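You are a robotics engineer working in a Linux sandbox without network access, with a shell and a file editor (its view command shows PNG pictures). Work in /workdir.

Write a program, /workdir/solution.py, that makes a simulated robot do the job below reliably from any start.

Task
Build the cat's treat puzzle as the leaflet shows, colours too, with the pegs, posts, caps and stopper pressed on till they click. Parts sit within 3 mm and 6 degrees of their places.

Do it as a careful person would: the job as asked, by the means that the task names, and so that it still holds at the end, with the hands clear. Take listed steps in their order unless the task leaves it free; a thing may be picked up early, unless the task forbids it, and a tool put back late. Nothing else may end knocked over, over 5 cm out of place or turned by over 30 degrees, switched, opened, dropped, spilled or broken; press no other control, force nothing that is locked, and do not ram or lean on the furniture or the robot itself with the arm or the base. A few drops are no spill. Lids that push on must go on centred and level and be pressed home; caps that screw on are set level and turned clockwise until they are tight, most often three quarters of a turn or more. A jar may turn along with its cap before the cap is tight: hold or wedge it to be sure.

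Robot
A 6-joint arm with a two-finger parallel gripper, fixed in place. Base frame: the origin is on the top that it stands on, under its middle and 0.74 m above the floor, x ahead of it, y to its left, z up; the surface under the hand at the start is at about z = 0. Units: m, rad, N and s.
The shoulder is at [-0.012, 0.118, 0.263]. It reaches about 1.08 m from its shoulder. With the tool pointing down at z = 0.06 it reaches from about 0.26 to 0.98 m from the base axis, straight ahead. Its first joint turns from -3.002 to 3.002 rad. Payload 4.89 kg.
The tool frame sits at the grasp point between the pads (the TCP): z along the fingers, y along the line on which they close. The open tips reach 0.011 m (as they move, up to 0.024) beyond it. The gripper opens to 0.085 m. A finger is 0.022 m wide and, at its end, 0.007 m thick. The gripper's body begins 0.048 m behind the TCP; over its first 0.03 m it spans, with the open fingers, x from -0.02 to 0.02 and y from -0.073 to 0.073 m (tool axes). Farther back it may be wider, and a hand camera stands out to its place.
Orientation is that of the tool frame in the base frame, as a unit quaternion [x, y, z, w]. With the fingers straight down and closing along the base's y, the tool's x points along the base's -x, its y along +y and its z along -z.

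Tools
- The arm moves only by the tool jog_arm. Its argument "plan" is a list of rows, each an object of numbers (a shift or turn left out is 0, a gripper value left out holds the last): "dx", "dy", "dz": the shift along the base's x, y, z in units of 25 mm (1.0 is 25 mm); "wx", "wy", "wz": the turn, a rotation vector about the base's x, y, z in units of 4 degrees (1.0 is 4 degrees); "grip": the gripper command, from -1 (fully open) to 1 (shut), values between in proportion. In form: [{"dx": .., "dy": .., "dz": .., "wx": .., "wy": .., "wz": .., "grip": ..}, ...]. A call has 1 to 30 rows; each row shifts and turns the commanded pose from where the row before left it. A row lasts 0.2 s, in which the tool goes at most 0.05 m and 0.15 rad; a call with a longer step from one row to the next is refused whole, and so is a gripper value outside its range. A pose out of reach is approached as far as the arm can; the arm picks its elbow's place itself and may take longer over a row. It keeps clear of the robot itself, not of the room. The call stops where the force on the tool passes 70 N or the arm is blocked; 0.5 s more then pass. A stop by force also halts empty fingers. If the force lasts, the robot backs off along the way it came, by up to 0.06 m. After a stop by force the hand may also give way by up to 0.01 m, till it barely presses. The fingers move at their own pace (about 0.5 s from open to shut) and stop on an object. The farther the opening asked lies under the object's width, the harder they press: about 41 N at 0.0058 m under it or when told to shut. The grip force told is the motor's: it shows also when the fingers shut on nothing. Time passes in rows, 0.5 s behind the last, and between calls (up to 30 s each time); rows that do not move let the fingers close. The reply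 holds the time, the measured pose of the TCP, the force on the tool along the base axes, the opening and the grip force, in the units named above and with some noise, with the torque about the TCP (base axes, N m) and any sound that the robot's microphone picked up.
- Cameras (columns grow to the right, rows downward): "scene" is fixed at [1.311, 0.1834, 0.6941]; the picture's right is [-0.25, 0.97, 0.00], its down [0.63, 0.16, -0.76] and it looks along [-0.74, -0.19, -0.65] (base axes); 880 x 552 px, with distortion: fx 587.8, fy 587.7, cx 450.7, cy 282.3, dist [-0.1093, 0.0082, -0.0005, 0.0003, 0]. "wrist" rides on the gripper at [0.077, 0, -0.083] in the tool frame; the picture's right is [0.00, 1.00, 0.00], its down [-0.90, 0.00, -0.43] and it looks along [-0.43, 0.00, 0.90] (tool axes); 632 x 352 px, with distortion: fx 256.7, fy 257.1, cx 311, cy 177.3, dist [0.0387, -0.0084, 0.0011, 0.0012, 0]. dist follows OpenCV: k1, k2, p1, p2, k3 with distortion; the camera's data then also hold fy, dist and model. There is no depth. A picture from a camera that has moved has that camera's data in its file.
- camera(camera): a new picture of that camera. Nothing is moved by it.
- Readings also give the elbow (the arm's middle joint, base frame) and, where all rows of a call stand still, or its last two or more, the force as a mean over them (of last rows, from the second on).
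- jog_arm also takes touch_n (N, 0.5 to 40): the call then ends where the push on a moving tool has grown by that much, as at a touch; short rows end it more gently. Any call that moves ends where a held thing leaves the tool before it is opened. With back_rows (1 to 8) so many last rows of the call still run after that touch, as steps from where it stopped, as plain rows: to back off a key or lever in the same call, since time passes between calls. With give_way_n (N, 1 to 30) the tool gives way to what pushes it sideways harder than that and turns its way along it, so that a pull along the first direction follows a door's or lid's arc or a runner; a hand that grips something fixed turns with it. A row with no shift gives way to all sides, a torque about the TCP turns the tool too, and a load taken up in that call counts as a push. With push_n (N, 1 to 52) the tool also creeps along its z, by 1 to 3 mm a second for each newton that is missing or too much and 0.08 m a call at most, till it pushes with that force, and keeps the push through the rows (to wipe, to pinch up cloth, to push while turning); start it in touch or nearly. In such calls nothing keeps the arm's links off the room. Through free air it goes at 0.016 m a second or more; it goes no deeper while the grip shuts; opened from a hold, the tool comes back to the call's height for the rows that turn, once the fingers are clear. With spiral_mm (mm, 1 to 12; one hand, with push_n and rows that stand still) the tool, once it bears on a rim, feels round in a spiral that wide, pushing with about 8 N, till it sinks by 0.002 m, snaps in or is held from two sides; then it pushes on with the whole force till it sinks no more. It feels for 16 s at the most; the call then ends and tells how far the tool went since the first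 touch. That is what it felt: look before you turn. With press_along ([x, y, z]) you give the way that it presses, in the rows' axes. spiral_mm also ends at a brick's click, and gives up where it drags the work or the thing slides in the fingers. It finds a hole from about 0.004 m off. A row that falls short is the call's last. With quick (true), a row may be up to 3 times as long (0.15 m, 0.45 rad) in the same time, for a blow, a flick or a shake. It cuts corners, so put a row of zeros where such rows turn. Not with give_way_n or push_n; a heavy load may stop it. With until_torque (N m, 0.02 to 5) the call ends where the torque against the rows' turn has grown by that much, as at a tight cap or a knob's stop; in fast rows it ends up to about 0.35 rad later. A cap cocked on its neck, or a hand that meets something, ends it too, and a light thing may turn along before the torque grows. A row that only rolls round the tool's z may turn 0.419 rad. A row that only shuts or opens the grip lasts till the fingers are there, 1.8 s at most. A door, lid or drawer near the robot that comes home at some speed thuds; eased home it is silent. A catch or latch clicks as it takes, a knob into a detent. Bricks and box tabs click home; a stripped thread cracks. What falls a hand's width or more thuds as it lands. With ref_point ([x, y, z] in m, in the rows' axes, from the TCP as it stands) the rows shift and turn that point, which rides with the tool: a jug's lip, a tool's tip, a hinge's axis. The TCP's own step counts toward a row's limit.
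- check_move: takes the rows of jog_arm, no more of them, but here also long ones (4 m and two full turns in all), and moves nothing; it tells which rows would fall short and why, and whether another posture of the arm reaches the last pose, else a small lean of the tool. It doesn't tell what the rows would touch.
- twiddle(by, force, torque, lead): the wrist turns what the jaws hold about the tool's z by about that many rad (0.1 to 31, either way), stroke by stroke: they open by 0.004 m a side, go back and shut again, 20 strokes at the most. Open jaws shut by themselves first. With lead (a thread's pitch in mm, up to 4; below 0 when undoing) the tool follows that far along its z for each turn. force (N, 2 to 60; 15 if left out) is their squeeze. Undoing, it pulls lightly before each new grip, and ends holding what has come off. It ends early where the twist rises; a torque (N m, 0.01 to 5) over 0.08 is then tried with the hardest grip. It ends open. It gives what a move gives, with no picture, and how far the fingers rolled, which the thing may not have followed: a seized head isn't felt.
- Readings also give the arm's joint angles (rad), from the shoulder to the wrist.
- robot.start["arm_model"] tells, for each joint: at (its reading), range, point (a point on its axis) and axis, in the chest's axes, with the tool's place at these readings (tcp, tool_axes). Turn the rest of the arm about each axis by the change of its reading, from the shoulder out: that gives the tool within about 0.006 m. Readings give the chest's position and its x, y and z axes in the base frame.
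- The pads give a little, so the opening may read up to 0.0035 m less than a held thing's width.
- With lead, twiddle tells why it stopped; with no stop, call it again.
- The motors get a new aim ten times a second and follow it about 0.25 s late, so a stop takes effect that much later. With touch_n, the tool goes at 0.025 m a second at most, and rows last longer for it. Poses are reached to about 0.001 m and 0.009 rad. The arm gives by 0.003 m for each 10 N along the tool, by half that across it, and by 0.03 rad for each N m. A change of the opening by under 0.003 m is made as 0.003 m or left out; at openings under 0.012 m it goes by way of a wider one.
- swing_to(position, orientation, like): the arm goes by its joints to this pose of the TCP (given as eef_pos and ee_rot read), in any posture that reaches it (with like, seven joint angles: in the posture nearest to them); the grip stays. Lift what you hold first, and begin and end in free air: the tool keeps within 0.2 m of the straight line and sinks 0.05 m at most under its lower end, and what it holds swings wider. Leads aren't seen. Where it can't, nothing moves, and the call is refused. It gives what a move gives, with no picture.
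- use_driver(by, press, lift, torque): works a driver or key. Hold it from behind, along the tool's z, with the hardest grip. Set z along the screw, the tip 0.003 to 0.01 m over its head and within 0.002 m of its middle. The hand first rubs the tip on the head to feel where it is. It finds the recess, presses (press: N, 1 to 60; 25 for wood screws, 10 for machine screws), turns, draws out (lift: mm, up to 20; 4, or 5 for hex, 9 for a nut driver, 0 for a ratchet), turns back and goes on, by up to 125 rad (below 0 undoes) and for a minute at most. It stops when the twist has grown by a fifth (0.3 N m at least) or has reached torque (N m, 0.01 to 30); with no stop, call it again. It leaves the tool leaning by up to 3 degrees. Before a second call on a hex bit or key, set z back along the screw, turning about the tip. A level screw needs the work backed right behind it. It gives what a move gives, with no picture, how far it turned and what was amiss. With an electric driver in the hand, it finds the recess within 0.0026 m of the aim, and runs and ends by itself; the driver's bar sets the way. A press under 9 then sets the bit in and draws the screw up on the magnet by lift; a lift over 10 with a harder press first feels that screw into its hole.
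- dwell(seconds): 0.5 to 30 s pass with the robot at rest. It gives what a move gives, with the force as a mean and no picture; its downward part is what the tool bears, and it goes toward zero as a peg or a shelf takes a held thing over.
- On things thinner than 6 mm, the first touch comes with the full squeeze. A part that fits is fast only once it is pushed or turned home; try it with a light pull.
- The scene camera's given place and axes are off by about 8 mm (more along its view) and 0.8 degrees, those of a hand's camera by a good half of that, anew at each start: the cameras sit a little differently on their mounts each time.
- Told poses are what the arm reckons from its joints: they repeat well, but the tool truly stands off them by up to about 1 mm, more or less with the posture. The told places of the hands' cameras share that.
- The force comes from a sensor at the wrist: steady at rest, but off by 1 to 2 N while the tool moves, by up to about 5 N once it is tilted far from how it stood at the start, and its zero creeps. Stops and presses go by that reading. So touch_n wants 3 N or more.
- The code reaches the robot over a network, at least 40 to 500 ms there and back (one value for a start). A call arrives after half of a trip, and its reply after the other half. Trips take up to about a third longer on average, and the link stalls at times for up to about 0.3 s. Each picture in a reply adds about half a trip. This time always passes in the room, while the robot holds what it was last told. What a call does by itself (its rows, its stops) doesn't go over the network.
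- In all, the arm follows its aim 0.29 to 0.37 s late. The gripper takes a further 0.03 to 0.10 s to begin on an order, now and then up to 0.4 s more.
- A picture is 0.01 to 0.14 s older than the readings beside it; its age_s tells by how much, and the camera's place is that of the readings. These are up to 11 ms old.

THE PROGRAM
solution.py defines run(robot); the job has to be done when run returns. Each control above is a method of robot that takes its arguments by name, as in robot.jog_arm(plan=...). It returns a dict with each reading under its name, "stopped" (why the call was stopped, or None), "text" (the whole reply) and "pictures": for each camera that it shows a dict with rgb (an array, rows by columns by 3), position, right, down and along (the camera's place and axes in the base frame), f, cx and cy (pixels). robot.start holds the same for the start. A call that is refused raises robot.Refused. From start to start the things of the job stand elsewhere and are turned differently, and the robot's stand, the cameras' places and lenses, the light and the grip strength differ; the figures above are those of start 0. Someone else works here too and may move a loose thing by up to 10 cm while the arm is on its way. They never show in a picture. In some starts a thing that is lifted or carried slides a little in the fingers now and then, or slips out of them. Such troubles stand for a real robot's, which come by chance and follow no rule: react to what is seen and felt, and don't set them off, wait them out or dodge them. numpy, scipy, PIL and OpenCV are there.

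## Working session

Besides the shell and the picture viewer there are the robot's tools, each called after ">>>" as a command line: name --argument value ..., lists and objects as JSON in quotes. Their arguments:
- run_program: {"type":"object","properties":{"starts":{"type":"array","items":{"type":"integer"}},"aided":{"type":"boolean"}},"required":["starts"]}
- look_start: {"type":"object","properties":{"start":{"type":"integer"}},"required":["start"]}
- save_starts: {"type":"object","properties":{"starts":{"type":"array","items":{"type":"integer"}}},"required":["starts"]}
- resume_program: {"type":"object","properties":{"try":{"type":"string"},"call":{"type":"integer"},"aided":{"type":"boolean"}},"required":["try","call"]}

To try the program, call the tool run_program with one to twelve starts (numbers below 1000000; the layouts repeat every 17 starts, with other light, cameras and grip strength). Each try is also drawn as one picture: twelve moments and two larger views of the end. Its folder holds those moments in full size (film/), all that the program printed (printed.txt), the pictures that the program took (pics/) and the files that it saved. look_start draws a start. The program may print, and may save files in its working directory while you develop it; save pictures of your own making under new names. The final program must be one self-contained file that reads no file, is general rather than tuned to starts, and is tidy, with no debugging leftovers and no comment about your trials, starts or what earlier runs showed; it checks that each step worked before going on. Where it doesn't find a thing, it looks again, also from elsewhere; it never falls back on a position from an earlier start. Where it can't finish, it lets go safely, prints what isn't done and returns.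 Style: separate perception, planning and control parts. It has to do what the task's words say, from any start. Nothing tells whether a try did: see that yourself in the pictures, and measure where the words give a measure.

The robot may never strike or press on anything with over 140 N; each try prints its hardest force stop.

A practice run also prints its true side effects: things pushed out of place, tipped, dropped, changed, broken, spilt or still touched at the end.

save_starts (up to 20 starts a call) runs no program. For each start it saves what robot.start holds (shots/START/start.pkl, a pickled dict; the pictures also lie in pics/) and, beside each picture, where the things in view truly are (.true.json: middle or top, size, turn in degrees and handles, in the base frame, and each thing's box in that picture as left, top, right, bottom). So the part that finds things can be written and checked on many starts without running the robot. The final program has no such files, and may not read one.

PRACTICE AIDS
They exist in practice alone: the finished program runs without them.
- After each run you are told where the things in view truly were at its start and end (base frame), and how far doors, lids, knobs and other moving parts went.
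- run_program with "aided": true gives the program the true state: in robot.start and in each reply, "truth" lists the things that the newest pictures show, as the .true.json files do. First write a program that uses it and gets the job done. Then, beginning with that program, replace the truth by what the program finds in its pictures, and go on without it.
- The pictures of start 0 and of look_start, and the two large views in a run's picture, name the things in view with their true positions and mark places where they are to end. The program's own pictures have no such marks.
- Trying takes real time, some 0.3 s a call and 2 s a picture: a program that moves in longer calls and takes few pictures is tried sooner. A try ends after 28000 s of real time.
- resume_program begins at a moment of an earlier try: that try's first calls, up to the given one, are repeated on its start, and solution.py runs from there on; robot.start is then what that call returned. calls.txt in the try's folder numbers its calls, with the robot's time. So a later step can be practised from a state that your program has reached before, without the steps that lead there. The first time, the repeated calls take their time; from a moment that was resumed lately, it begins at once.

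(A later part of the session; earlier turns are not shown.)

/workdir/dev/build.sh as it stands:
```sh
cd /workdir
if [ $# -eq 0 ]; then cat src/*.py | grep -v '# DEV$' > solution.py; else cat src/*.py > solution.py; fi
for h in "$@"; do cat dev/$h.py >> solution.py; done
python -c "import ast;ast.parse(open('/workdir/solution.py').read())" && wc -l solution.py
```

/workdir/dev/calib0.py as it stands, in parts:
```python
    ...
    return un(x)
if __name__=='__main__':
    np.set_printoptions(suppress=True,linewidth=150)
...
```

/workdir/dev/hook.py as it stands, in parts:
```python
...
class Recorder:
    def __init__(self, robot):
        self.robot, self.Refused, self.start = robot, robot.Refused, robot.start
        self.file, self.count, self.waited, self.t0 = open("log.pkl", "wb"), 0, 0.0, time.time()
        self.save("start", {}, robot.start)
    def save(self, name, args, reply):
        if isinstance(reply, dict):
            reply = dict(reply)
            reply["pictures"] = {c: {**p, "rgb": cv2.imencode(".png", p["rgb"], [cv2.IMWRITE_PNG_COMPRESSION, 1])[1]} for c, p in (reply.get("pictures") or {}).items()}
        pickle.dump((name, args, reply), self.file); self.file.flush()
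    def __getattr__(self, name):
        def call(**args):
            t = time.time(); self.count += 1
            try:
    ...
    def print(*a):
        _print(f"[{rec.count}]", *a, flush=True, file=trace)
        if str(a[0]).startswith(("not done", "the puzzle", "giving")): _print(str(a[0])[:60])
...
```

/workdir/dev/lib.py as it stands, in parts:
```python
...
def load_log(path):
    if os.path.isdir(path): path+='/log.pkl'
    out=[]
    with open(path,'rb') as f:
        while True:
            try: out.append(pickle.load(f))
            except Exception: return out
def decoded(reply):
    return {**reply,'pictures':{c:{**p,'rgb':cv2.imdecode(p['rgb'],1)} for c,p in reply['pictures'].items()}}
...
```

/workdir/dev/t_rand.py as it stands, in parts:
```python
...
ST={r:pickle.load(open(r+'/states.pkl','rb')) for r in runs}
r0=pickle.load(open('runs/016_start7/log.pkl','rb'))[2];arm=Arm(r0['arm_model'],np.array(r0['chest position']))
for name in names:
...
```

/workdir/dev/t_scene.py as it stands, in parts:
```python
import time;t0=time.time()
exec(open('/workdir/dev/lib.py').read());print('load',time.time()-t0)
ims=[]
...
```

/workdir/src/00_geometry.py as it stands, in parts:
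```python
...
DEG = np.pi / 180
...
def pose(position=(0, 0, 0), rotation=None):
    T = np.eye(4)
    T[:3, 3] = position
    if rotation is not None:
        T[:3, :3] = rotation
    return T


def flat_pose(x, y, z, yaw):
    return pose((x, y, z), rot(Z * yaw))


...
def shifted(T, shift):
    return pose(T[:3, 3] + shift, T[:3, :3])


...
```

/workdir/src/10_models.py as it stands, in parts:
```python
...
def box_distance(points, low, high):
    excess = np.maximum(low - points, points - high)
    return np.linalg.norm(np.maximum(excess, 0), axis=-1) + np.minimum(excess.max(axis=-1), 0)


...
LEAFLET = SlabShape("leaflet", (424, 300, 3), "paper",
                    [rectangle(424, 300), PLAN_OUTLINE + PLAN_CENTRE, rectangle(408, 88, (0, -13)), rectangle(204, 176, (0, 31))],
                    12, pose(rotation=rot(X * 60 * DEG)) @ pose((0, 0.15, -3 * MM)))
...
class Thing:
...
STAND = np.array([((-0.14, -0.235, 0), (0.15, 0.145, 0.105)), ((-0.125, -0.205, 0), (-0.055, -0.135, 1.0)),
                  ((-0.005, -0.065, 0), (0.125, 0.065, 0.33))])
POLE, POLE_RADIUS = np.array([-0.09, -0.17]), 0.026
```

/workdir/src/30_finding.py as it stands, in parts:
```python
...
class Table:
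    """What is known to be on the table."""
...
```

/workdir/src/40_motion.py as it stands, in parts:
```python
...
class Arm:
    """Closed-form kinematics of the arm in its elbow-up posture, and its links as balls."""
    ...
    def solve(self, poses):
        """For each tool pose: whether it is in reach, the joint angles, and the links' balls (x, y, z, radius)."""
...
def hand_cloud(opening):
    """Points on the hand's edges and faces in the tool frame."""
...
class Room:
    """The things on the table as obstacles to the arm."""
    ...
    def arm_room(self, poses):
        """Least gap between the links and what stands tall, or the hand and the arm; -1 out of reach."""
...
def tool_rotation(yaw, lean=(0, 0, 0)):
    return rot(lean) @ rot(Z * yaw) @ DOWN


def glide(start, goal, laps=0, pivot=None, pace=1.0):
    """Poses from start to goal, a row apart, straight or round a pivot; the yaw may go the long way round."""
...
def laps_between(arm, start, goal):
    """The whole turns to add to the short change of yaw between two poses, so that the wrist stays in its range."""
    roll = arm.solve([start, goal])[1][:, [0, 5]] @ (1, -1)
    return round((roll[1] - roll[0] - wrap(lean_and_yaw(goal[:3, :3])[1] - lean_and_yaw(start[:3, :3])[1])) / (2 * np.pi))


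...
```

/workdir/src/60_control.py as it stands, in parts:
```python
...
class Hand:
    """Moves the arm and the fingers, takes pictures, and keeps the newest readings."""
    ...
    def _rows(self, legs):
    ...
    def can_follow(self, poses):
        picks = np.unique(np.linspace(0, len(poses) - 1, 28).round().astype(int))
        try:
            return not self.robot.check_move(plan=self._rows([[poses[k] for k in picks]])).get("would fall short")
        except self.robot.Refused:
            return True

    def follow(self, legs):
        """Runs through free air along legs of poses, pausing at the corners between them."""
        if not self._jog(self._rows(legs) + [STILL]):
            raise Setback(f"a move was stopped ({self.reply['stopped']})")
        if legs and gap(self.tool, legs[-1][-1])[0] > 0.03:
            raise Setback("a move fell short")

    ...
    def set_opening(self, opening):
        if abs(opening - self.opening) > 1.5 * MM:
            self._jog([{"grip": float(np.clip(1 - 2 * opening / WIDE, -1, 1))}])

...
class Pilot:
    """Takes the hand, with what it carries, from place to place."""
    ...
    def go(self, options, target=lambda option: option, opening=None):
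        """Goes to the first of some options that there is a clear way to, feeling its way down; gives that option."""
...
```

```bash
cd /workdir && sed -n '622,632p;770,783p' runs/017_start3/calls.txt | cut -c1-200
python - <<'EOF'
s=open('/workdir/dev/hook.py').read()
s=s.replace('''open("log.pkl", "wb"), 0''','''open("log00.pkl", "wb"), 0''').replace('''        pickle.dump((name, args, reply), self.file); self.file.flush()
''','''        pickle.dump((name, args, reply), self.file); self.file.flush()
        if self.file.tell() > 30e6:
            self.file = open("log%02d.pkl" % (int(self.file.name[3:5]) + 1), "wb")
''')
open('/workdir/dev/hook.py','w').write(s)
s=open('/workdir/dev/lib.py').read()
s=s.replace('''    if os.path.isdir(path): path+='/log.pkl'
    out=[]
    with open(path,'rb') as f:
        while True:
            try: out.append(pickle.load(f))
            except Exception: return out
''','''    out=[]
    for p in sorted(glob.glob(path+'/log*.pkl')) if os.path.isdir(path) else [path]:
        with open(p,'rb') as f:
            while True:
                try: out.append(pickle.load(f))
                except Exception: break
    return out
''')
open('/workdir/dev/lib.py','w').write(s)
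s=open('/workdir/dev/t_rand.py').read()
s=s.replace("runs/016_start7/log.pkl","runs/012_start7/log.pkl")
open('/workdir/dev/t_rand.py','w').write(s)
EOF
python - <<'EOF'
import pickle
for s in (3,9):
    st=pickle.load(open(f'/workdir/shots/{s}/start.pkl','rb'));print(s,st['chest position'],st['eef_pos'],[k for k in st])
EOF
```

```text
622 1120.4 s jog_arm
623 1120.6 s camera
624 1124.2 s jog_arm
625 1124.4 s camera
626 1126.5 s jog_arm
627 1126.8 s check_move
628 1128.0 s jog_arm
629 1128.2 s check_move
630 1128.5 s check_move
631 1128.7 s camera
632 1130.2 s jog_arm
770 1322.1 s check_move
771 1323.4 s jog_arm
772 1323.6 s check_move
773 1328.8 s jog_arm
774 1333.2 s jog_arm
775 1334.4 s jog_arm
776 1335.6 s jog_arm
777 1335.8 s camera
778 1337.2 s jog_arm
779 1338.2 s jog_arm
780 1341.8 s jog_arm
781 1343.2 s jog_arm
782 1344.6 s jog_arm
783 1346.8 s jog_arm
3 [0.0001, 0.0, 0.263] [0.5429, -0.2696, 0.2572] ['stopped', 'text', 'clock', 'eef_pos', 'ee_rot', 'ft_force', 'ft_torque', 'width', 'finger_force', 'joint angles', 'elbow', 'chest position', 'chest axes', 'pictures', 'arm_model']
9 [0.0001, 0.0002, 0.263] [0.4766, -0.0619, 0.2838] ['stopped', 'text', 'clock', 'eef_pos', 'ee_rot', 'ft_force', 'ft_torque', 'width', 'finger_force', 'joint angles', 'elbow', 'chest position', 'chest axes', 'pictures', 'arm_model']
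```

```bash
cd /workdir && cat > dev/x2.py <<'EOF'

import pickle
def run(robot):
    table, hand = Table(), Hand(robot)
    pilot = Pilot(hand, table)
    table.leaflet = Thing(LEAFLET, flat_pose(0.443, -0.309, 0, 2 * DEG))
    hand.follow([glide(hand.tool, shifted(hand.tool, Z * 0.15))])
    pilot.go([pose((0.09, -0.40, 0.3), tool_rotation(-90 * DEG))])
    hand.set_opening(0.046)
    out = []
    rng = np.random.default_rng(0)
    room = pilot.room()
    for k in range(700):
        p = np.array([0.09, -0.318, 0.02]) if k < 300 else np.array([rng.uniform(-0.05, 0.3), rng.uniform(-0.42, -0.26), 0.02])
        yaw = rng.uniform(-np.pi, np.pi); a = rng.uniform(0, 7); lean = rng.choice([0, 15, 30, 45]) * DEG * np.array([np.cos(a), np.sin(a), 0])
        T = pose(p, tool_rotation(yaw, lean))
        if not hand.arm.solve([T])[0][0]: continue
        top = shifted(T, Z * 0.22)
        way = glide(hand.tool, top, laps_between(hand.arm, hand.tool, top))
        way = [way[j] for j in np.unique(np.linspace(0, len(way) - 1, 12).round().astype(int))]
        down = [shifted(T, Z * h) for h in np.arange(0.2, -0.001, -0.0125)]
        try: r = robot.check_move(plan=hand._rows([way + down]))
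        except robot.Refused as e: r = dict(text='refused ' + str(e))
        out.append((T, len(way), {k: v for k, v in r.items() if k != 'pictures'}, hand.tool))
    pickle.dump(out, open('checks.pkl', 'wb'))
    print(len(out), hand.reply['joint angles'])
EOF
sh dev/build.sh x2
```

```text
2682 solution.py
```

>>> run_program --starts '[3]' --aided true

```text
start 3: the program ran to its end; ended at 118 s after 511 calls; force stops 0; side effects: none; picture: runs/018_start3/film.png
truly, at the start (base frame, m): cat puzzle board middle [0.492, -0.448, 0.011], turned 1.0 degrees; treat cup middle [0.103, -0.441, 0.035], turned 4.0 degrees; red cup cover middle [0.172, -0.277, 0.013], turned 83.0 degrees; treat cup middle [0.169, -0.527, 0.035], turned 36.0 degrees; yellow cup cover middle [0.245, -0.377, 0.031], turned 0.0 degrees; treat cup middle [0.245, -0.46, 0.035], turned 0.0 degrees; blue cup cover middle [0.078, -0.609, 0.031], turned 98.0 degrees; wavy fence middle [0.796, -0.602, 0.026], turned 1.0 degrees; wavy fence middle [0.795, -0.552, 0.026], turned 1.0 degrees; treat tube middle [0.848, -0.484, 0.05], turned 1.0 degrees; tall peg middle [0.283, -0.628, 0.008], turned -53.0 degrees; short peg middle [0.112, -0.533, 0.026], turned 0.0 degrees; tall peg middle [0.186, -0.637, 0.008], turned -80.0 degrees; short peg middle [0.09, -0.318, 0.009], turned -115.0 degrees; tall peg middle [0.232, -0.533, 0.036], turned 0.0 degrees; short peg middle [0.232, -0.587, 0.026], turned 0.0 degrees
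truly, at the end (base frame, m): cat puzzle board middle [0.492, -0.448, 0.011], turned 1.0 degrees; treat cup middle [0.103, -0.441, 0.035], turned 4.0 degrees; red cup cover middle [0.172, -0.277, 0.013], turned 83.0 degrees; treat cup middle [0.169, -0.527, 0.035], turned 36.0 degrees; yellow cup cover middle [0.245, -0.377, 0.031], turned 0.0 degrees; treat cup middle [0.245, -0.46, 0.035], turned 0.0 degrees; blue cup cover middle [0.078, -0.609, 0.031], turned 98.0 degrees; wavy fence middle [0.796, -0.602, 0.026], turned 1.0 degrees; wavy fence middle [0.795, -0.552, 0.026], turned 1.0 degrees; treat tube middle [0.848, -0.484, 0.05], turned 1.0 degrees; tall peg middle [0.283, -0.628, 0.008], turned -53.0 degrees; short peg middle [0.112, -0.533, 0.026], turned 0.0 degrees; tall peg middle [0.186, -0.637, 0.008], turned -80.0 degrees; short peg middle [0.09, -0.318, 0.009], turned -115.0 degrees; tall peg middle [0.232, -0.533, 0.036], turned 0.0 degrees; short peg middle [0.232, -0.587, 0.026], turned 0.0 degrees
507 [-1.836, -0.209, 0.0, 2.14, 1.929, 1.573, -0.264]
```

```bash
cd /workdir && export OMP_NUM_THREADS=1 && cat > dev/t_checks.py <<'EOF'
exec(open('/workdir/dev/lib.py').read())
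import re,collections
C=pickle.load(open('runs/018_start3/checks.pkl','rb'))
r0=pickle.load(open('shots/3/start.pkl','rb'));arm=Arm(r0['arm_model'],np.array(r0['chest position']))
if __name__=='__main__' and 't_checks' in sys.argv[0]:
    print(collections.Counter(re.sub(r'[-\d.]+','#',c[2]['text'])[:330] for c in C).most_common(12))
    print([c[2] for c in C if c[2].get('would fall short')][:2])
EOF
python dev/t_checks.py
```

```text
[('every row is in reach', 271), ("would fall short: row #, #, #, #, #, #, #, #, #, #, #, #, #, #, #, #, #, #, #, #, #, #, #, #, #, #, #, # (row #: the arm would meet the robot's body; short by # m and # rad; no clear posture reaches the last pose from here; it does with the tool turned by [#, #, #] rad about the base axes)", 27), ("would fall short: row #, #, #, #, #, #, #, #, #, #, #, #, #, #, #, #, #, #, #, #, #, #, #, #, #, # (row #: the arm would meet the robot's body; short by # m and # rad; no clear posture reaches the last pose from here; it does with the tool turned by [#, #, #] rad about the base axes)", 22), ("would fall short: row #, #, #, #, #, #, #, #, #, # (row #: the arm would meet the robot's body; short by # m and # rad; no clear posture reaches the last pose from here; it does with the tool turned by [#, #, #] rad about the base axes)", 15), ("would fall short: row #, #, # (row #: the arm would meet the robot's body; short by # m and # rad; no clear posture reaches the last pose from here; it does with the tool turned by [#, #, #] rad about the base axes)", 15), ("would fall short: row #, #, #, #, #, #, #, #, #, #, #, #, #, #, #, #, #, #, #, #, #, #, #, #, #, #, # (row #: the arm would meet the robot's body; short by # m and # rad; no clear posture reaches the last pose from here; it does with the tool turned by [#, #,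 #] rad about the base axes)", 13), ("would fall short: row #, #, #, #, #, # (row #: the arm would meet the robot's body; short by # m and # rad; no clear posture reaches the last pose from here; it does with the tool turned by [#, #, #] rad about the base axes)", 12), ("would fall short: row #, #, #, #, #, #, # (row #: the arm would meet the robot's body; short by # m and # rad; no clear posture reaches the last pose from here; it does with the tool turned by [#, #, #] rad about the base axes)", 11), ("would fall short: row #, #, #, #, #, #, #, #, #, #, #, #, #, #, #, #, #, #, #, #, #, #, #, #, #, #, #, #, # (row #: the arm would meet the robot's body; short by # m and # rad; no clear posture reaches the last pose from here)", 11), ("would fall short: row #, #, #, # (row #: the arm would meet the robot's body; short by # m and # rad; no clear posture reaches the last pose from here; it does with the tool turned by [#, #, #] rad about the base axes)", 10), ("would fall short: row #, #, #, #, # (row #: the arm would meet the robot's body; short by # m and # rad; no clear posture reaches the last pose from here; it does with the tool turned by [#, #, #] rad about the base axes)", 7), ("would fall short: row #, #, #, #, #, #, #, #, # (row #: the arm would meet the robot's body; short by # m and # rad; no clear posture reaches the last pose from here; it does with the tool turned by [#, #, #] rad about the base axes)", 6)]
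[{'stopped': None, 'text': "would fall short: row 3, 4, 5, 6, 7, 8, 9, 10, 11, 12, 13, 14, 15, 16, 17, 18, 19, 20, 21, 22, 23, 24, 25, 26, 27, 28 (row 3: the arm would meet the robot's body; short by 0.003 m and 0.052 rad; no clear posture reaches the last pose from here; it does with the tool turned by [0.262, 0.035, 0.0] rad about the base axes)", 'would fall short': "row 3, 4, 5, 6, 7, 8, 9, 10, 11, 12, 13, 14, 15, 16, 17, 18, 19, 20, 21, 22, 23, 24, 25, 26, 27, 28 (row 3: the arm would meet the robot's body; short by 0.003 m and 0.052 rad; no clear posture reaches the last pose from here; it does with the tool turned by [0.262, 0.035, 0.0] rad about the base axes)", 'truth': [{'name': 'cat puzzle board', 'centre': [0.492, -0.448, 0.011], 'size': [0.34, 0.22, 0.022], 'yaw': 1.0, 'tilt': 0, 'foot_top_z': [0.0, 0.022]}, {'name': 'treat cup', 'centre': [0.103, -0.441, 0.035], 'size': [0.042, 0.042, 0.034], 'yaw': 4.0, 'tilt': 0, 'foot_top_z': [0.018, 0.052]}, {'name': 'red cup cover', 'centre': [0.172, -0.277, 0.013], 'size': [0.044, 0.044, 0.026], 'yaw': 83.0, 'tilt': 0, 'foot_top_z': [0.0, 0.026]}, {'name': 'treat cup', 'centre': [0.169, -0.527, 0.035], 'size': [0.042, 0.042, 0.034], 'yaw': 36.0, 'tilt': 0, 'foot_top_z': [0.018, 0.052]}, {'name': 'yellow cup cover', 'centre': [0.245, -0.377, 0.031], 'size': [0.044, 0.044, 0.026], 'yaw': 0.0, 'tilt': 0, 'foot_top_z': [0.018, 0.044]}, {'name': 'treat cup', 'centre': [0.245, -0.46, 0.035], 'size': [0.042, 0.042, 0.034], 'yaw': 0.0, 'tilt': 0, 'foot_top_z': [0.018, 0.052]}, {'name': 'blue cup cover', 'centre': [0.078, -0.609, 0.031], 'size': [0.044, 0.044, 0.026], 'yaw': 98.0, 'tilt': 0, 'foot_top_z': [0.018, 0.044]}, {'name': 'wavy fence', 'centre': [0.796, -0.602, 0.026], 'size': [0.128, 0.012, 0.04], 'yaw': 1.0, 'tilt':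 0, 'foot_top_z': [0.006, 0.046]}, {'name': 'wavy fence', 'centre': [0.795, -0.552, 0.026], 'size': [0.128, 0.012, 0.04], 'yaw': 1.0, 'tilt': 0, 'foot_top_z': [0.006, 0.046]}, {'name': 'treat tube', 'centre': [0.848, -0.484, 0.05], 'size': [0.082, 0.032, 0.064], 'yaw': 1.0, 'tilt': 0, 'foot_top_z': [0.018, 0.082]}, {'name': 'tall peg', 'centre': [0.283, -0.628, 0.008], 'size': [0.018, 0.018, 0.06], 'yaw': -53.0, 'tilt': 93, 'foot_top_z': [-0.004, 0.021]}, {'name': 'short peg', 'centre': [0.112, -0.533, 0.026], 'size': [0.018, 0.018, 0.04], 'yaw': 0.0, 'tilt': 0, 'foot_top_z': [0.006, 0.046]}, {'name': 'tall peg', 'centre': [0.186, -0.637, 0.008], 'size': [0.018, 0.018, 0.06], 'yaw': -80.0, 'tilt': 93, 'foot_top_z': [-0.004, 0.021]}, {'name': 'short peg', 'centre': [0.09, -0.318, 0.009], 'size': [0.018, 0.018, 0.04], 'yaw': -115.0, 'tilt': 90, 'foot_top_z': [-0.002, 0.02]}, {'name': 'tall peg', 'centre': [0.232, -0.533, 0.036], 'size': [0.018, 0.018, 0.06], 'yaw': 0.0, 'tilt': 0, 'foot_top_z': [0.006, 0.066]}, {'name': 'short peg', 'centre': [0.232, -0.587, 0.026], 'size': [0.018, 0.018, 0.04], 'yaw': 0.0, 'tilt': 0, 'foot_top_z': [0.006, 0.046]}]}, {'stopped': None, 'text': "would fall short: row 1, 2, 3, 4, 5, 6, 7, 8, 9 (row 1: the arm would meet the robot's body; short by 0.004 m and 0.07 rad; no clear posture reaches the last pose from here; it does with the tool turned by [0.367, 0.052, 0.367] rad about the base axes)", 'would fall short': "row 1, 2, 3, 4, 5, 6, 7, 8, 9 (row 1: the arm would meet the robot's body; short by 0.004 m and 0.07 rad; no clear posture reaches the last pose from here; it does with the tool turned by [0.367, 0.052, 0.367] rad about the base axes)", 'truth': [{'name': 'cat puzzle board', 'centre': [0.492, -0.448, 0.011], 'size': [0.34, 0.22,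 0.022], 'yaw': 1.0, 'tilt': 0, 'foot_top_z': [0.0, 0.022]}, {'name': 'treat cup', 'centre': [0.103, -0.441, 0.035], 'size': [0.042, 0.042, 0.034], 'yaw': 4.0, 'tilt': 0, 'foot_top_z': [0.018, 0.052]}, {'name': 'red cup cover', 'centre': [0.172, -0.277, 0.013], 'size': [0.044, 0.044, 0.026], 'yaw': 83.0, 'tilt': 0, 'foot_top_z': [0.0, 0.026]}, {'name': 'treat cup', 'centre': [0.169, -0.527, 0.035], 'size': [0.042, 0.042, 0.034], 'yaw': 36.0, 'tilt': 0, 'foot_top_z': [0.018, 0.052]}, {'name': 'yellow cup cover', 'centre': [0.245, -0.377, 0.031], 'size': [0.044, 0.044, 0.026], 'yaw': 0.0, 'tilt': 0, 'foot_top_z': [0.018, 0.044]}, {'name': 'treat cup', 'centre': [0.245, -0.46, 0.035], 'size': [0.042, 0.042, 0.034], 'yaw': 0.0, 'tilt': 0, 'foot_top_z': [0.018, 0.052]}, {'name': 'blue cup cover', 'centre': [0.078, -0.609, 0.031], 'size': [0.044, 0.044, 0.026], 'yaw': 98.0, 'tilt': 0, 'foot_top_z': [0.018, 0.044]}, {'name': 'wavy fence', 'centre': [0.796, -0.602, 0.026], 'size': [0.128, 0.012, 0.04], 'yaw': 1.0, 'tilt': 0, 'foot_top_z': [0.006, 0.046]}, {'name': 'wavy fence', 'centre': [0.795, -0.552, 0.026], 'size': [0.128, 0.012, 0.04], 'yaw': 1.0, 'tilt': 0, 'foot_top_z': [0.006, 0.046]}, {'name': 'treat tube', 'centre': [0.848, -0.484, 0.05], 'size': [0.082, 0.032, 0.064], 'yaw': 1.0, 'tilt': 0, 'foot_top_z': [0.018, 0.082]}, {'name': 'tall peg', 'centre': [0.283, -0.628, 0.008], 'size': [0.018, 0.018, 0.06], 'yaw': -53.0, 'tilt': 93, 'foot_top_z': [-0.004, 0.021]}, {'name': 'short peg', 'centre': [0.112, -0.533, 0.026], 'size': [0.018, 0.018, 0.04], 'yaw': 0.0, 'tilt': 0, 'foot_top_z': [0.006, 0.046]}, {'name': 'tall peg', 'centre': [0.186, -0.637, 0.008], 'size': [0.018, 0.018, 0.06], 'yaw': -80.0, 'tilt': 93, 'foot_top_z': [-0.004, 0.021]}, {'name': 'short peg', 'centre':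 [0.09, -0.318, 0.009], 'size': [0.018, 0.018, 0.04], 'yaw': -115.0, 'tilt': 90, 'foot_top_z': [-0.002, 0.02]}, {'name': 'tall peg', 'centre': [0.232, -0.533, 0.036], 'size': [0.018, 0.018, 0.06], 'yaw': 0.0, 'tilt': 0, 'foot_top_z': [0.006, 0.066]}, {'name': 'short peg', 'centre': [0.232, -0.587, 0.026], 'size': [0.018, 0.018, 0.04], 'yaw': 0.0, 'tilt': 0, 'foot_top_z': [0.006, 0.046]}]}]
```

```bash
cd /workdir && export OMP_NUM_THREADS=1 && cat > /tmp/t.py <<'EOF'
exec(open('/workdir/dev/t_checks.py').read())
P,lab=[],[]
for T,n,r,T0 in C:
    if 'refused' in r['text']: continue
    s=r.get('would fall short') or ''
    bad=set(map(int,re.findall(r'\d+',s.split('(')[0])))
    top=shifted(T,Z*.22);way=glide(T0,top,laps_between(arm,T0,top));way=[way[j] for j in np.unique(np.linspace(0,len(way)-1,12).round().astype(int))]
    way+=[shifted(T,Z*h) for h in np.arange(.2,-.001,-.0125)]
    for k,W in enumerate(way,1):
        if k not in bad: P.append(W);lab.append(1)
        elif k-1 not in bad and "robot's body" in s and k==min(bad): P.append(W);lab.append(0)
P,lab=np.array(P),np.array(lab);print(len(lab),(lab==0).sum())
fine,J,B=arm.solve(P)
F={}
for nm,sl in (('upper',slice(0,12)),('fore',slice(12,22)),('w1',slice(22,27)),('w2',slice(27,31)),('w3',slice(31,35))):
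    F['pole_'+nm]=(np.linalg.norm(B[:,sl,:2]-POLE,axis=2)-B[:,sl,3]-POLE_RADIUS).min(axis=1)
    if nm!='upper':
        for i,(lo,hi) in enumerate(STAND): F['st%d_%s'%(i,nm)]=(box_distance(B[:,sl,:3],lo,hi)-B[:,sl,3]).min(axis=1)
H=hand_cloud(.046)@P[:,:3,:3].transpose(0,2,1)+P[:,None,:3,3]
for i,(lo,hi) in enumerate(STAND): F['hand%d'%i]=box_distance(H,lo,hi).min(axis=1)
F['room']=Room(arm,[]).arm_room(P);F['pan']=J[:,0]+2;F['elbow']=2.8-J[:,2]
for k,v in F.items(): print(k,'ok min %.3f p1 %.3f'%(v[lab==1].min(),np.percentile(v[lab==1],1)),'bad',np.percentile(v[lab==0],[0,10,50,90]).round(3),'bad below okmin',(v[lab==0]<v[lab==1].min()+.003).sum())
pickle.dump((P,lab,F,J,B),open('/tmp/ck.pkl','wb'))
EOF
python /tmp/t.py
```

```text
9942 236
pole_upper ok min -0.016 p1 0.070 bad [0.14 0.22 0.23 0.23] bad below okmin 0
pole_fore ok min -0.076 p1 -0.057 bad [-0.    0.01  0.03  0.03] bad below okmin 0
st0_fore ok min -0.018 p1 0.075 bad [0.   0.25 0.37 0.38] bad below okmin 0
st1_fore ok min -0.085 p1 -0.069 bad [-0.02 -0.    0.01  0.01] bad below okmin 0
st2_fore ok min -0.019 p1 0.035 bad [0.01 0.19 0.21 0.22] bad below okmin 0
pole_w1 ok min -0.060 p1 -0.054 bad [-0.01  0.01  0.02  0.04] bad below okmin 0
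st0_w1 ok min -0.014 p1 0.079 bad [0.01 0.24 0.38 0.39] bad below okmin 0
st1_w1 ok min -0.070 p1 -0.064 bad [-0.03 -0.01 -0.    0.02] bad below okmin 0
st2_w1 ok min -0.009 p1 0.037 bad [0.01 0.2  0.22 0.24] bad below okmin 0
pole_w2 ok min -0.033 p1 0.026 bad [0.13 0.15 0.16 0.17] bad below okmin 0
st0_w2 ok min -0.027 p1 0.083 bad [-0.01  0.26  0.38  0.39] bad below okmin 0
st1_w2 ok min -0.049 p1 0.010 bad [0.11 0.13 0.14 0.14] bad below okmin 0
st2_w2 ok min 0.037 p1 0.068 bad [0.04 0.22 0.24 0.26] bad below okmin 1
pole_w3 ok min 0.002 p1 0.054 bad [0.15 0.19 0.2  0.21] bad below okmin 0
st0_w3 ok min 0.008 p1 0.060 bad [0.02 0.19 0.33 0.34] bad below okmin 0
st1_w3 ok min -0.016 p1 0.035 bad [0.12 0.17 0.18 0.19] bad below okmin 0
st2_w3 ok min 0.117 p1 0.167 bad [0.12 0.28 0.3  0.31] bad below okmin 1
hand0 ok min -0.035 p1 -0.003 bad [-0.02  0.11  0.2   0.22] bad below okmin 0
hand1 ok min -0.012 p1 0.029 bad [0.05 0.13 0.15 0.17] bad below okmin 0
hand2 ok min 0.125 p1 0.143 bad [0.14 0.21 0.23 0.24] bad below okmin 0
room ok min -1.000 p1 -0.068 bad [-1.   -0.01 -0.01  0.01] bad below okmin 6
pan ok min -0.732 p1 -0.465 bad [0.01 0.09 0.13 0.15] bad below okmin 0
elbow ok min -0.048 p1 0.087 bad [0.01 0.55 0.61 0.66] bad below okmin 0
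```

```bash
cd /workdir && export OMP_NUM_THREADS=1 && sed -i 's/if k not in bad: P.append(W)/if k<min(bad|{99}): P.append(W)/' /tmp/t.py && python /tmp/t.py | grep -v "upper\|w3\|st2" && cat > /tmp/t2.py <<'EOF'
import pickle,numpy as np
np.set_printoptions(suppress=True,linewidth=200,precision=3)
P,lab,F,J,B=pickle.load(open('/tmp/ck.pkl','rb'))
ks=['pole_fore','pole_w1','st0_fore','st0_w1','st0_w2','st2_fore','st2_w1','hand0','room','elbow']
print(ks)
for i in np.flatnonzero((lab==0)&(F['pole_fore']>.04)&(F['pole_w1']>.04)|(lab==0)&(P[:,2,3]<.2))[:45]: print(P[i,:3,3],np.array([F[k][i] for k in ks]),J[i].round(2))
EOF
python /tmp/t2.py
```

```text
8199 236
pole_fore ok min -0.001 p1 0.013 bad [-0.    0.01  0.03  0.03] bad below okmin 5
st0_fore ok min 0.016 p1 0.077 bad [0.   0.25 0.37 0.38] bad below okmin 4
st1_fore ok min -0.022 p1 -0.006 bad [-0.02 -0.    0.01  0.01] bad below okmin 3
pole_w1 ok min -0.007 p1 0.002 bad [-0.01  0.01  0.02  0.04] bad below okmin 4
st0_w1 ok min 0.020 p1 0.081 bad [0.01 0.24 0.38 0.39] bad below okmin 4
st1_w1 ok min -0.022 p1 -0.012 bad [-0.03 -0.01 -0.    0.02] bad below okmin 9
pole_w2 ok min 0.147 p1 0.160 bad [0.13 0.15 0.16 0.17] bad below okmin 19
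st0_w2 ok min 0.006 p1 0.091 bad [-0.01  0.26  0.38  0.39] bad below okmin 1
st1_w2 ok min 0.128 p1 0.141 bad [0.11 0.13 0.14 0.14] bad below okmin 26
hand0 ok min -0.018 p1 0.007 bad [-0.02  0.11  0.2   0.22] bad below okmin 2
hand1 ok min 0.051 p1 0.093 bad [0.05 0.13 0.15 0.17] bad below okmin 1
hand2 ok min 0.127 p1 0.147 bad [0.14 0.21 0.23 0.24] bad below okmin 0
room ok min -1.000 p1 -0.015 bad [-1.   -0.01 -0.01  0.01] bad below okmin 6
pan ok min 0.007 p1 0.071 bad [0.01 0.09 0.13 0.15] bad below okmin 1
elbow ok min 0.020 p1 0.100 bad [0.01 0.55 0.61 0.66] bad below okmin 5
['pole_fore', 'pole_w1', 'st0_fore', 'st0_w1', 'st0_w2', 'st2_fore', 'st2_w1', 'hand0', 'room', 'elbow']
[ 0.09  -0.318  0.22 ] [ 0.098  0.07   0.182  0.186  0.179  0.01   0.01   0.102 -1.     0.008] [-1.49 -0.13  2.79  3.23  2.14  1.12]
[ 0.09  -0.318  0.132] [0.001 0.097 0.243 0.242 0.259 0.204 0.251 0.059 0.001 0.664] [-1.98  0.29  2.14  1.64  1.49  1.82]
[ 0.09  -0.318  0.02 ] [ 0.115  0.087  0.012  0.016  0.044  0.058  0.055 -0.017  0.016  0.152] [-1.38  0.9   2.65  3.8   2.32 -1.86]
[ 0.09  -0.318  0.132] [0.005 0.103 0.245 0.244 0.262 0.207 0.255 0.057 0.005 0.674] [-1.96  0.3   2.13  1.64  1.51 -1.45]
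[ 0.09  -0.318  0.02 ] [ 0.089  0.06   0.059  0.063  0.07   0.071  0.074 -0.021  0.036  0.129] [-1.53  0.66  2.67  3.49  2.07 -0.37]
[ 0.09  -0.318  0.132] [0.008 0.107 0.247 0.246 0.264 0.209 0.258 0.053 0.008 0.68 ] [-1.95  0.3   2.12  1.64  1.53  0.77]
[ 0.09  -0.318  0.107] [0.018 0.12  0.23  0.229 0.252 0.211 0.264 0.048 0.018 0.681] [-1.9   0.37  2.12  1.7   1.58  0.22]
[ 0.09  -0.318  0.132] [0.001 0.096 0.242 0.241 0.258 0.204 0.25  0.061 0.001 0.662] [-1.98  0.29  2.14  1.65  1.48  2.55]
[ 0.09  -0.318  0.12 ] [0.013 0.113 0.238 0.237 0.258 0.209 0.26  0.05  0.013 0.68 ] [-1.93  0.33  2.12  1.67  1.55 -1.48]
[ 0.09  -0.318  0.107] [0.017 0.119 0.23  0.229 0.252 0.21  0.263 0.049 0.017 0.68 ] [-1.9   0.37  2.12  1.7   1.58  0.15]
[ 0.131 -0.337  0.207] [ 0.104  0.075  0.164  0.168  0.161  0.011  0.016  0.09  -1.     0.009] [-1.43  0.01  2.79  3.45  2.05  2.25]
[-0.001 -0.407  0.045] [ 0.049  0.02   0.004  0.008 -0.006  0.092  0.09   0.064 -0.006  0.233] [-1.75  0.89  2.57  4.07  2.1  -1.66]
[ 0.042 -0.398  0.057] [0.012 0.071 0.18  0.18  0.199 0.175 0.214 0.108 0.012 0.534] [-1.93  0.37  2.27  2.38  1.62  1.41]
[ 0.29  -0.349  0.17 ] [ 0.058  0.033  0.15   0.154  0.146  0.016  0.022  0.075 -1.     0.009] [-1.76  0.11  2.79  3.26  0.86 -1.04]
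[-0.033 -0.315  0.095] [0.018 0.098 0.198 0.197 0.224 0.195 0.24  0.041 0.018 0.605] [-1.9   0.39  2.19  1.96  2.09  1.61]
[ 0.008 -0.397  0.17 ] [-0.002  0.132  0.306  0.305  0.335  0.237  0.299  0.147 -0.002  0.816] [-1.99  0.26  1.98  1.73  1.65 -0.31]
[ 0.121 -0.402  0.045] [0.112 0.086 0.006 0.01  0.034 0.091 0.09  0.052 0.01  0.23 ] [-1.44  0.88  2.57  4.04  2.12  1.32]
[ 0.037 -0.373  0.082] [ 0.016  0.009  0.088  0.092  0.08   0.033  0.027  0.041 -1.     0.034] [-1.91  0.52  2.77  3.8   1.7  -1.42]
[ 0.098 -0.402  0.082] [0.054 0.032 0.029 0.033 0.019 0.037 0.036 0.05  0.019 0.076] [-1.72  0.87  2.72  4.37  1.72 -1.28]
[ 0.092 -0.341  0.145] [ 0.023 -0.006  0.232  0.236  0.236  0.097  0.1    0.081 -0.021  0.272] [-1.88 -0.09  2.53  2.44  1.57  2.17]
[ 0.124 -0.372  0.02 ] [0.139 0.114 0.004 0.008 0.054 0.101 0.099 0.006 0.008 0.267] [-1.33  0.87  2.53  3.72  2.3   0.01]
[ 0.051 -0.385  0.132] [0.001 0.107 0.263 0.262 0.29  0.214 0.264 0.112 0.001 0.707] [-1.98  0.27  2.09  1.85  1.52  0.83]
[ 0.026 -0.343  0.182] [0.011 0.149 0.309 0.308 0.327 0.242 0.309 0.109 0.011 0.84 ] [-1.94  0.29  1.96  1.48  1.75 -0.47]
[ 0.096 -0.3    0.032] [ 0.024 -0.001  0.12   0.124  0.124  0.045  0.043 -0.008 -0.012  0.074] [-1.91  0.33  2.73  3.06  1.57 -1.89]
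[-0.004 -0.412  0.057] [0.017 0.063 0.161 0.161 0.174 0.167 0.202 0.13  0.017 0.494] [-1.91  0.4   2.31  2.62  1.82  2.25]
[ 0.105 -0.407  0.082] [ 0.021  0.003  0.089  0.093  0.081  0.048  0.043  0.063 -0.008  0.071] [-1.88  0.51  2.73  3.74  1.43 -1.75]
[ 0.    -0.293  0.132] [ 0.067  0.039  0.12   0.124  0.119  0.033  0.035  0.014 -1.     0.019] [-1.68  0.32  2.78  3.4   2.31 -1.41]
```

```bash
cd /workdir && wc -l src/*.py && ls runs | tail -20 && ls dev
```

```text
   103 src/00_geometry.py
   469 src/10_models.py
   411 src/20_vision.py
   241 src/30_finding.py
   254 src/40_motion.py
   310 src/50_grasps.py
   226 src/60_control.py
   253 src/70_survey.py
   389 src/80_build.py
  2656 total
015_start7
015_start9
016_start0
016_start1
016_start10
016_start13
016_start15
016_start16
016_start2
016_start7
017_start11
017_start12
017_start14
017_start15
017_start3
017_start5
017_start6
017_start8
017_start9
018_start3
a.py
b.py
build.sh
cal5.pkl
calib0.py
calls.py
cap_a.txt
cap_b.txt
cap_loads.py
capture.py
explib.py
hook.py
lib.py
lint.py
log6.pkl
log7.pkl
m0.png
m1.png
m2.png
m3.png
m4.png
mkset.py
mont.py
pics.py
pr.sh
show_caps.py
show_loads.py
src_014
src_015
src_016
src_017
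src_bak1
sub.py
t_cap.py
t_cap2.py
t_cap3.py
t_carry.py
t_checks.py
t_find.py
t_fing.py
t_fing2.py
t_fing3.py
t_load.py
t_mem.py
t_plan.py
t_rand.py
t_scene.py
tr.py
x1.py
x2.py
z.png
z1.png
z2.png
```

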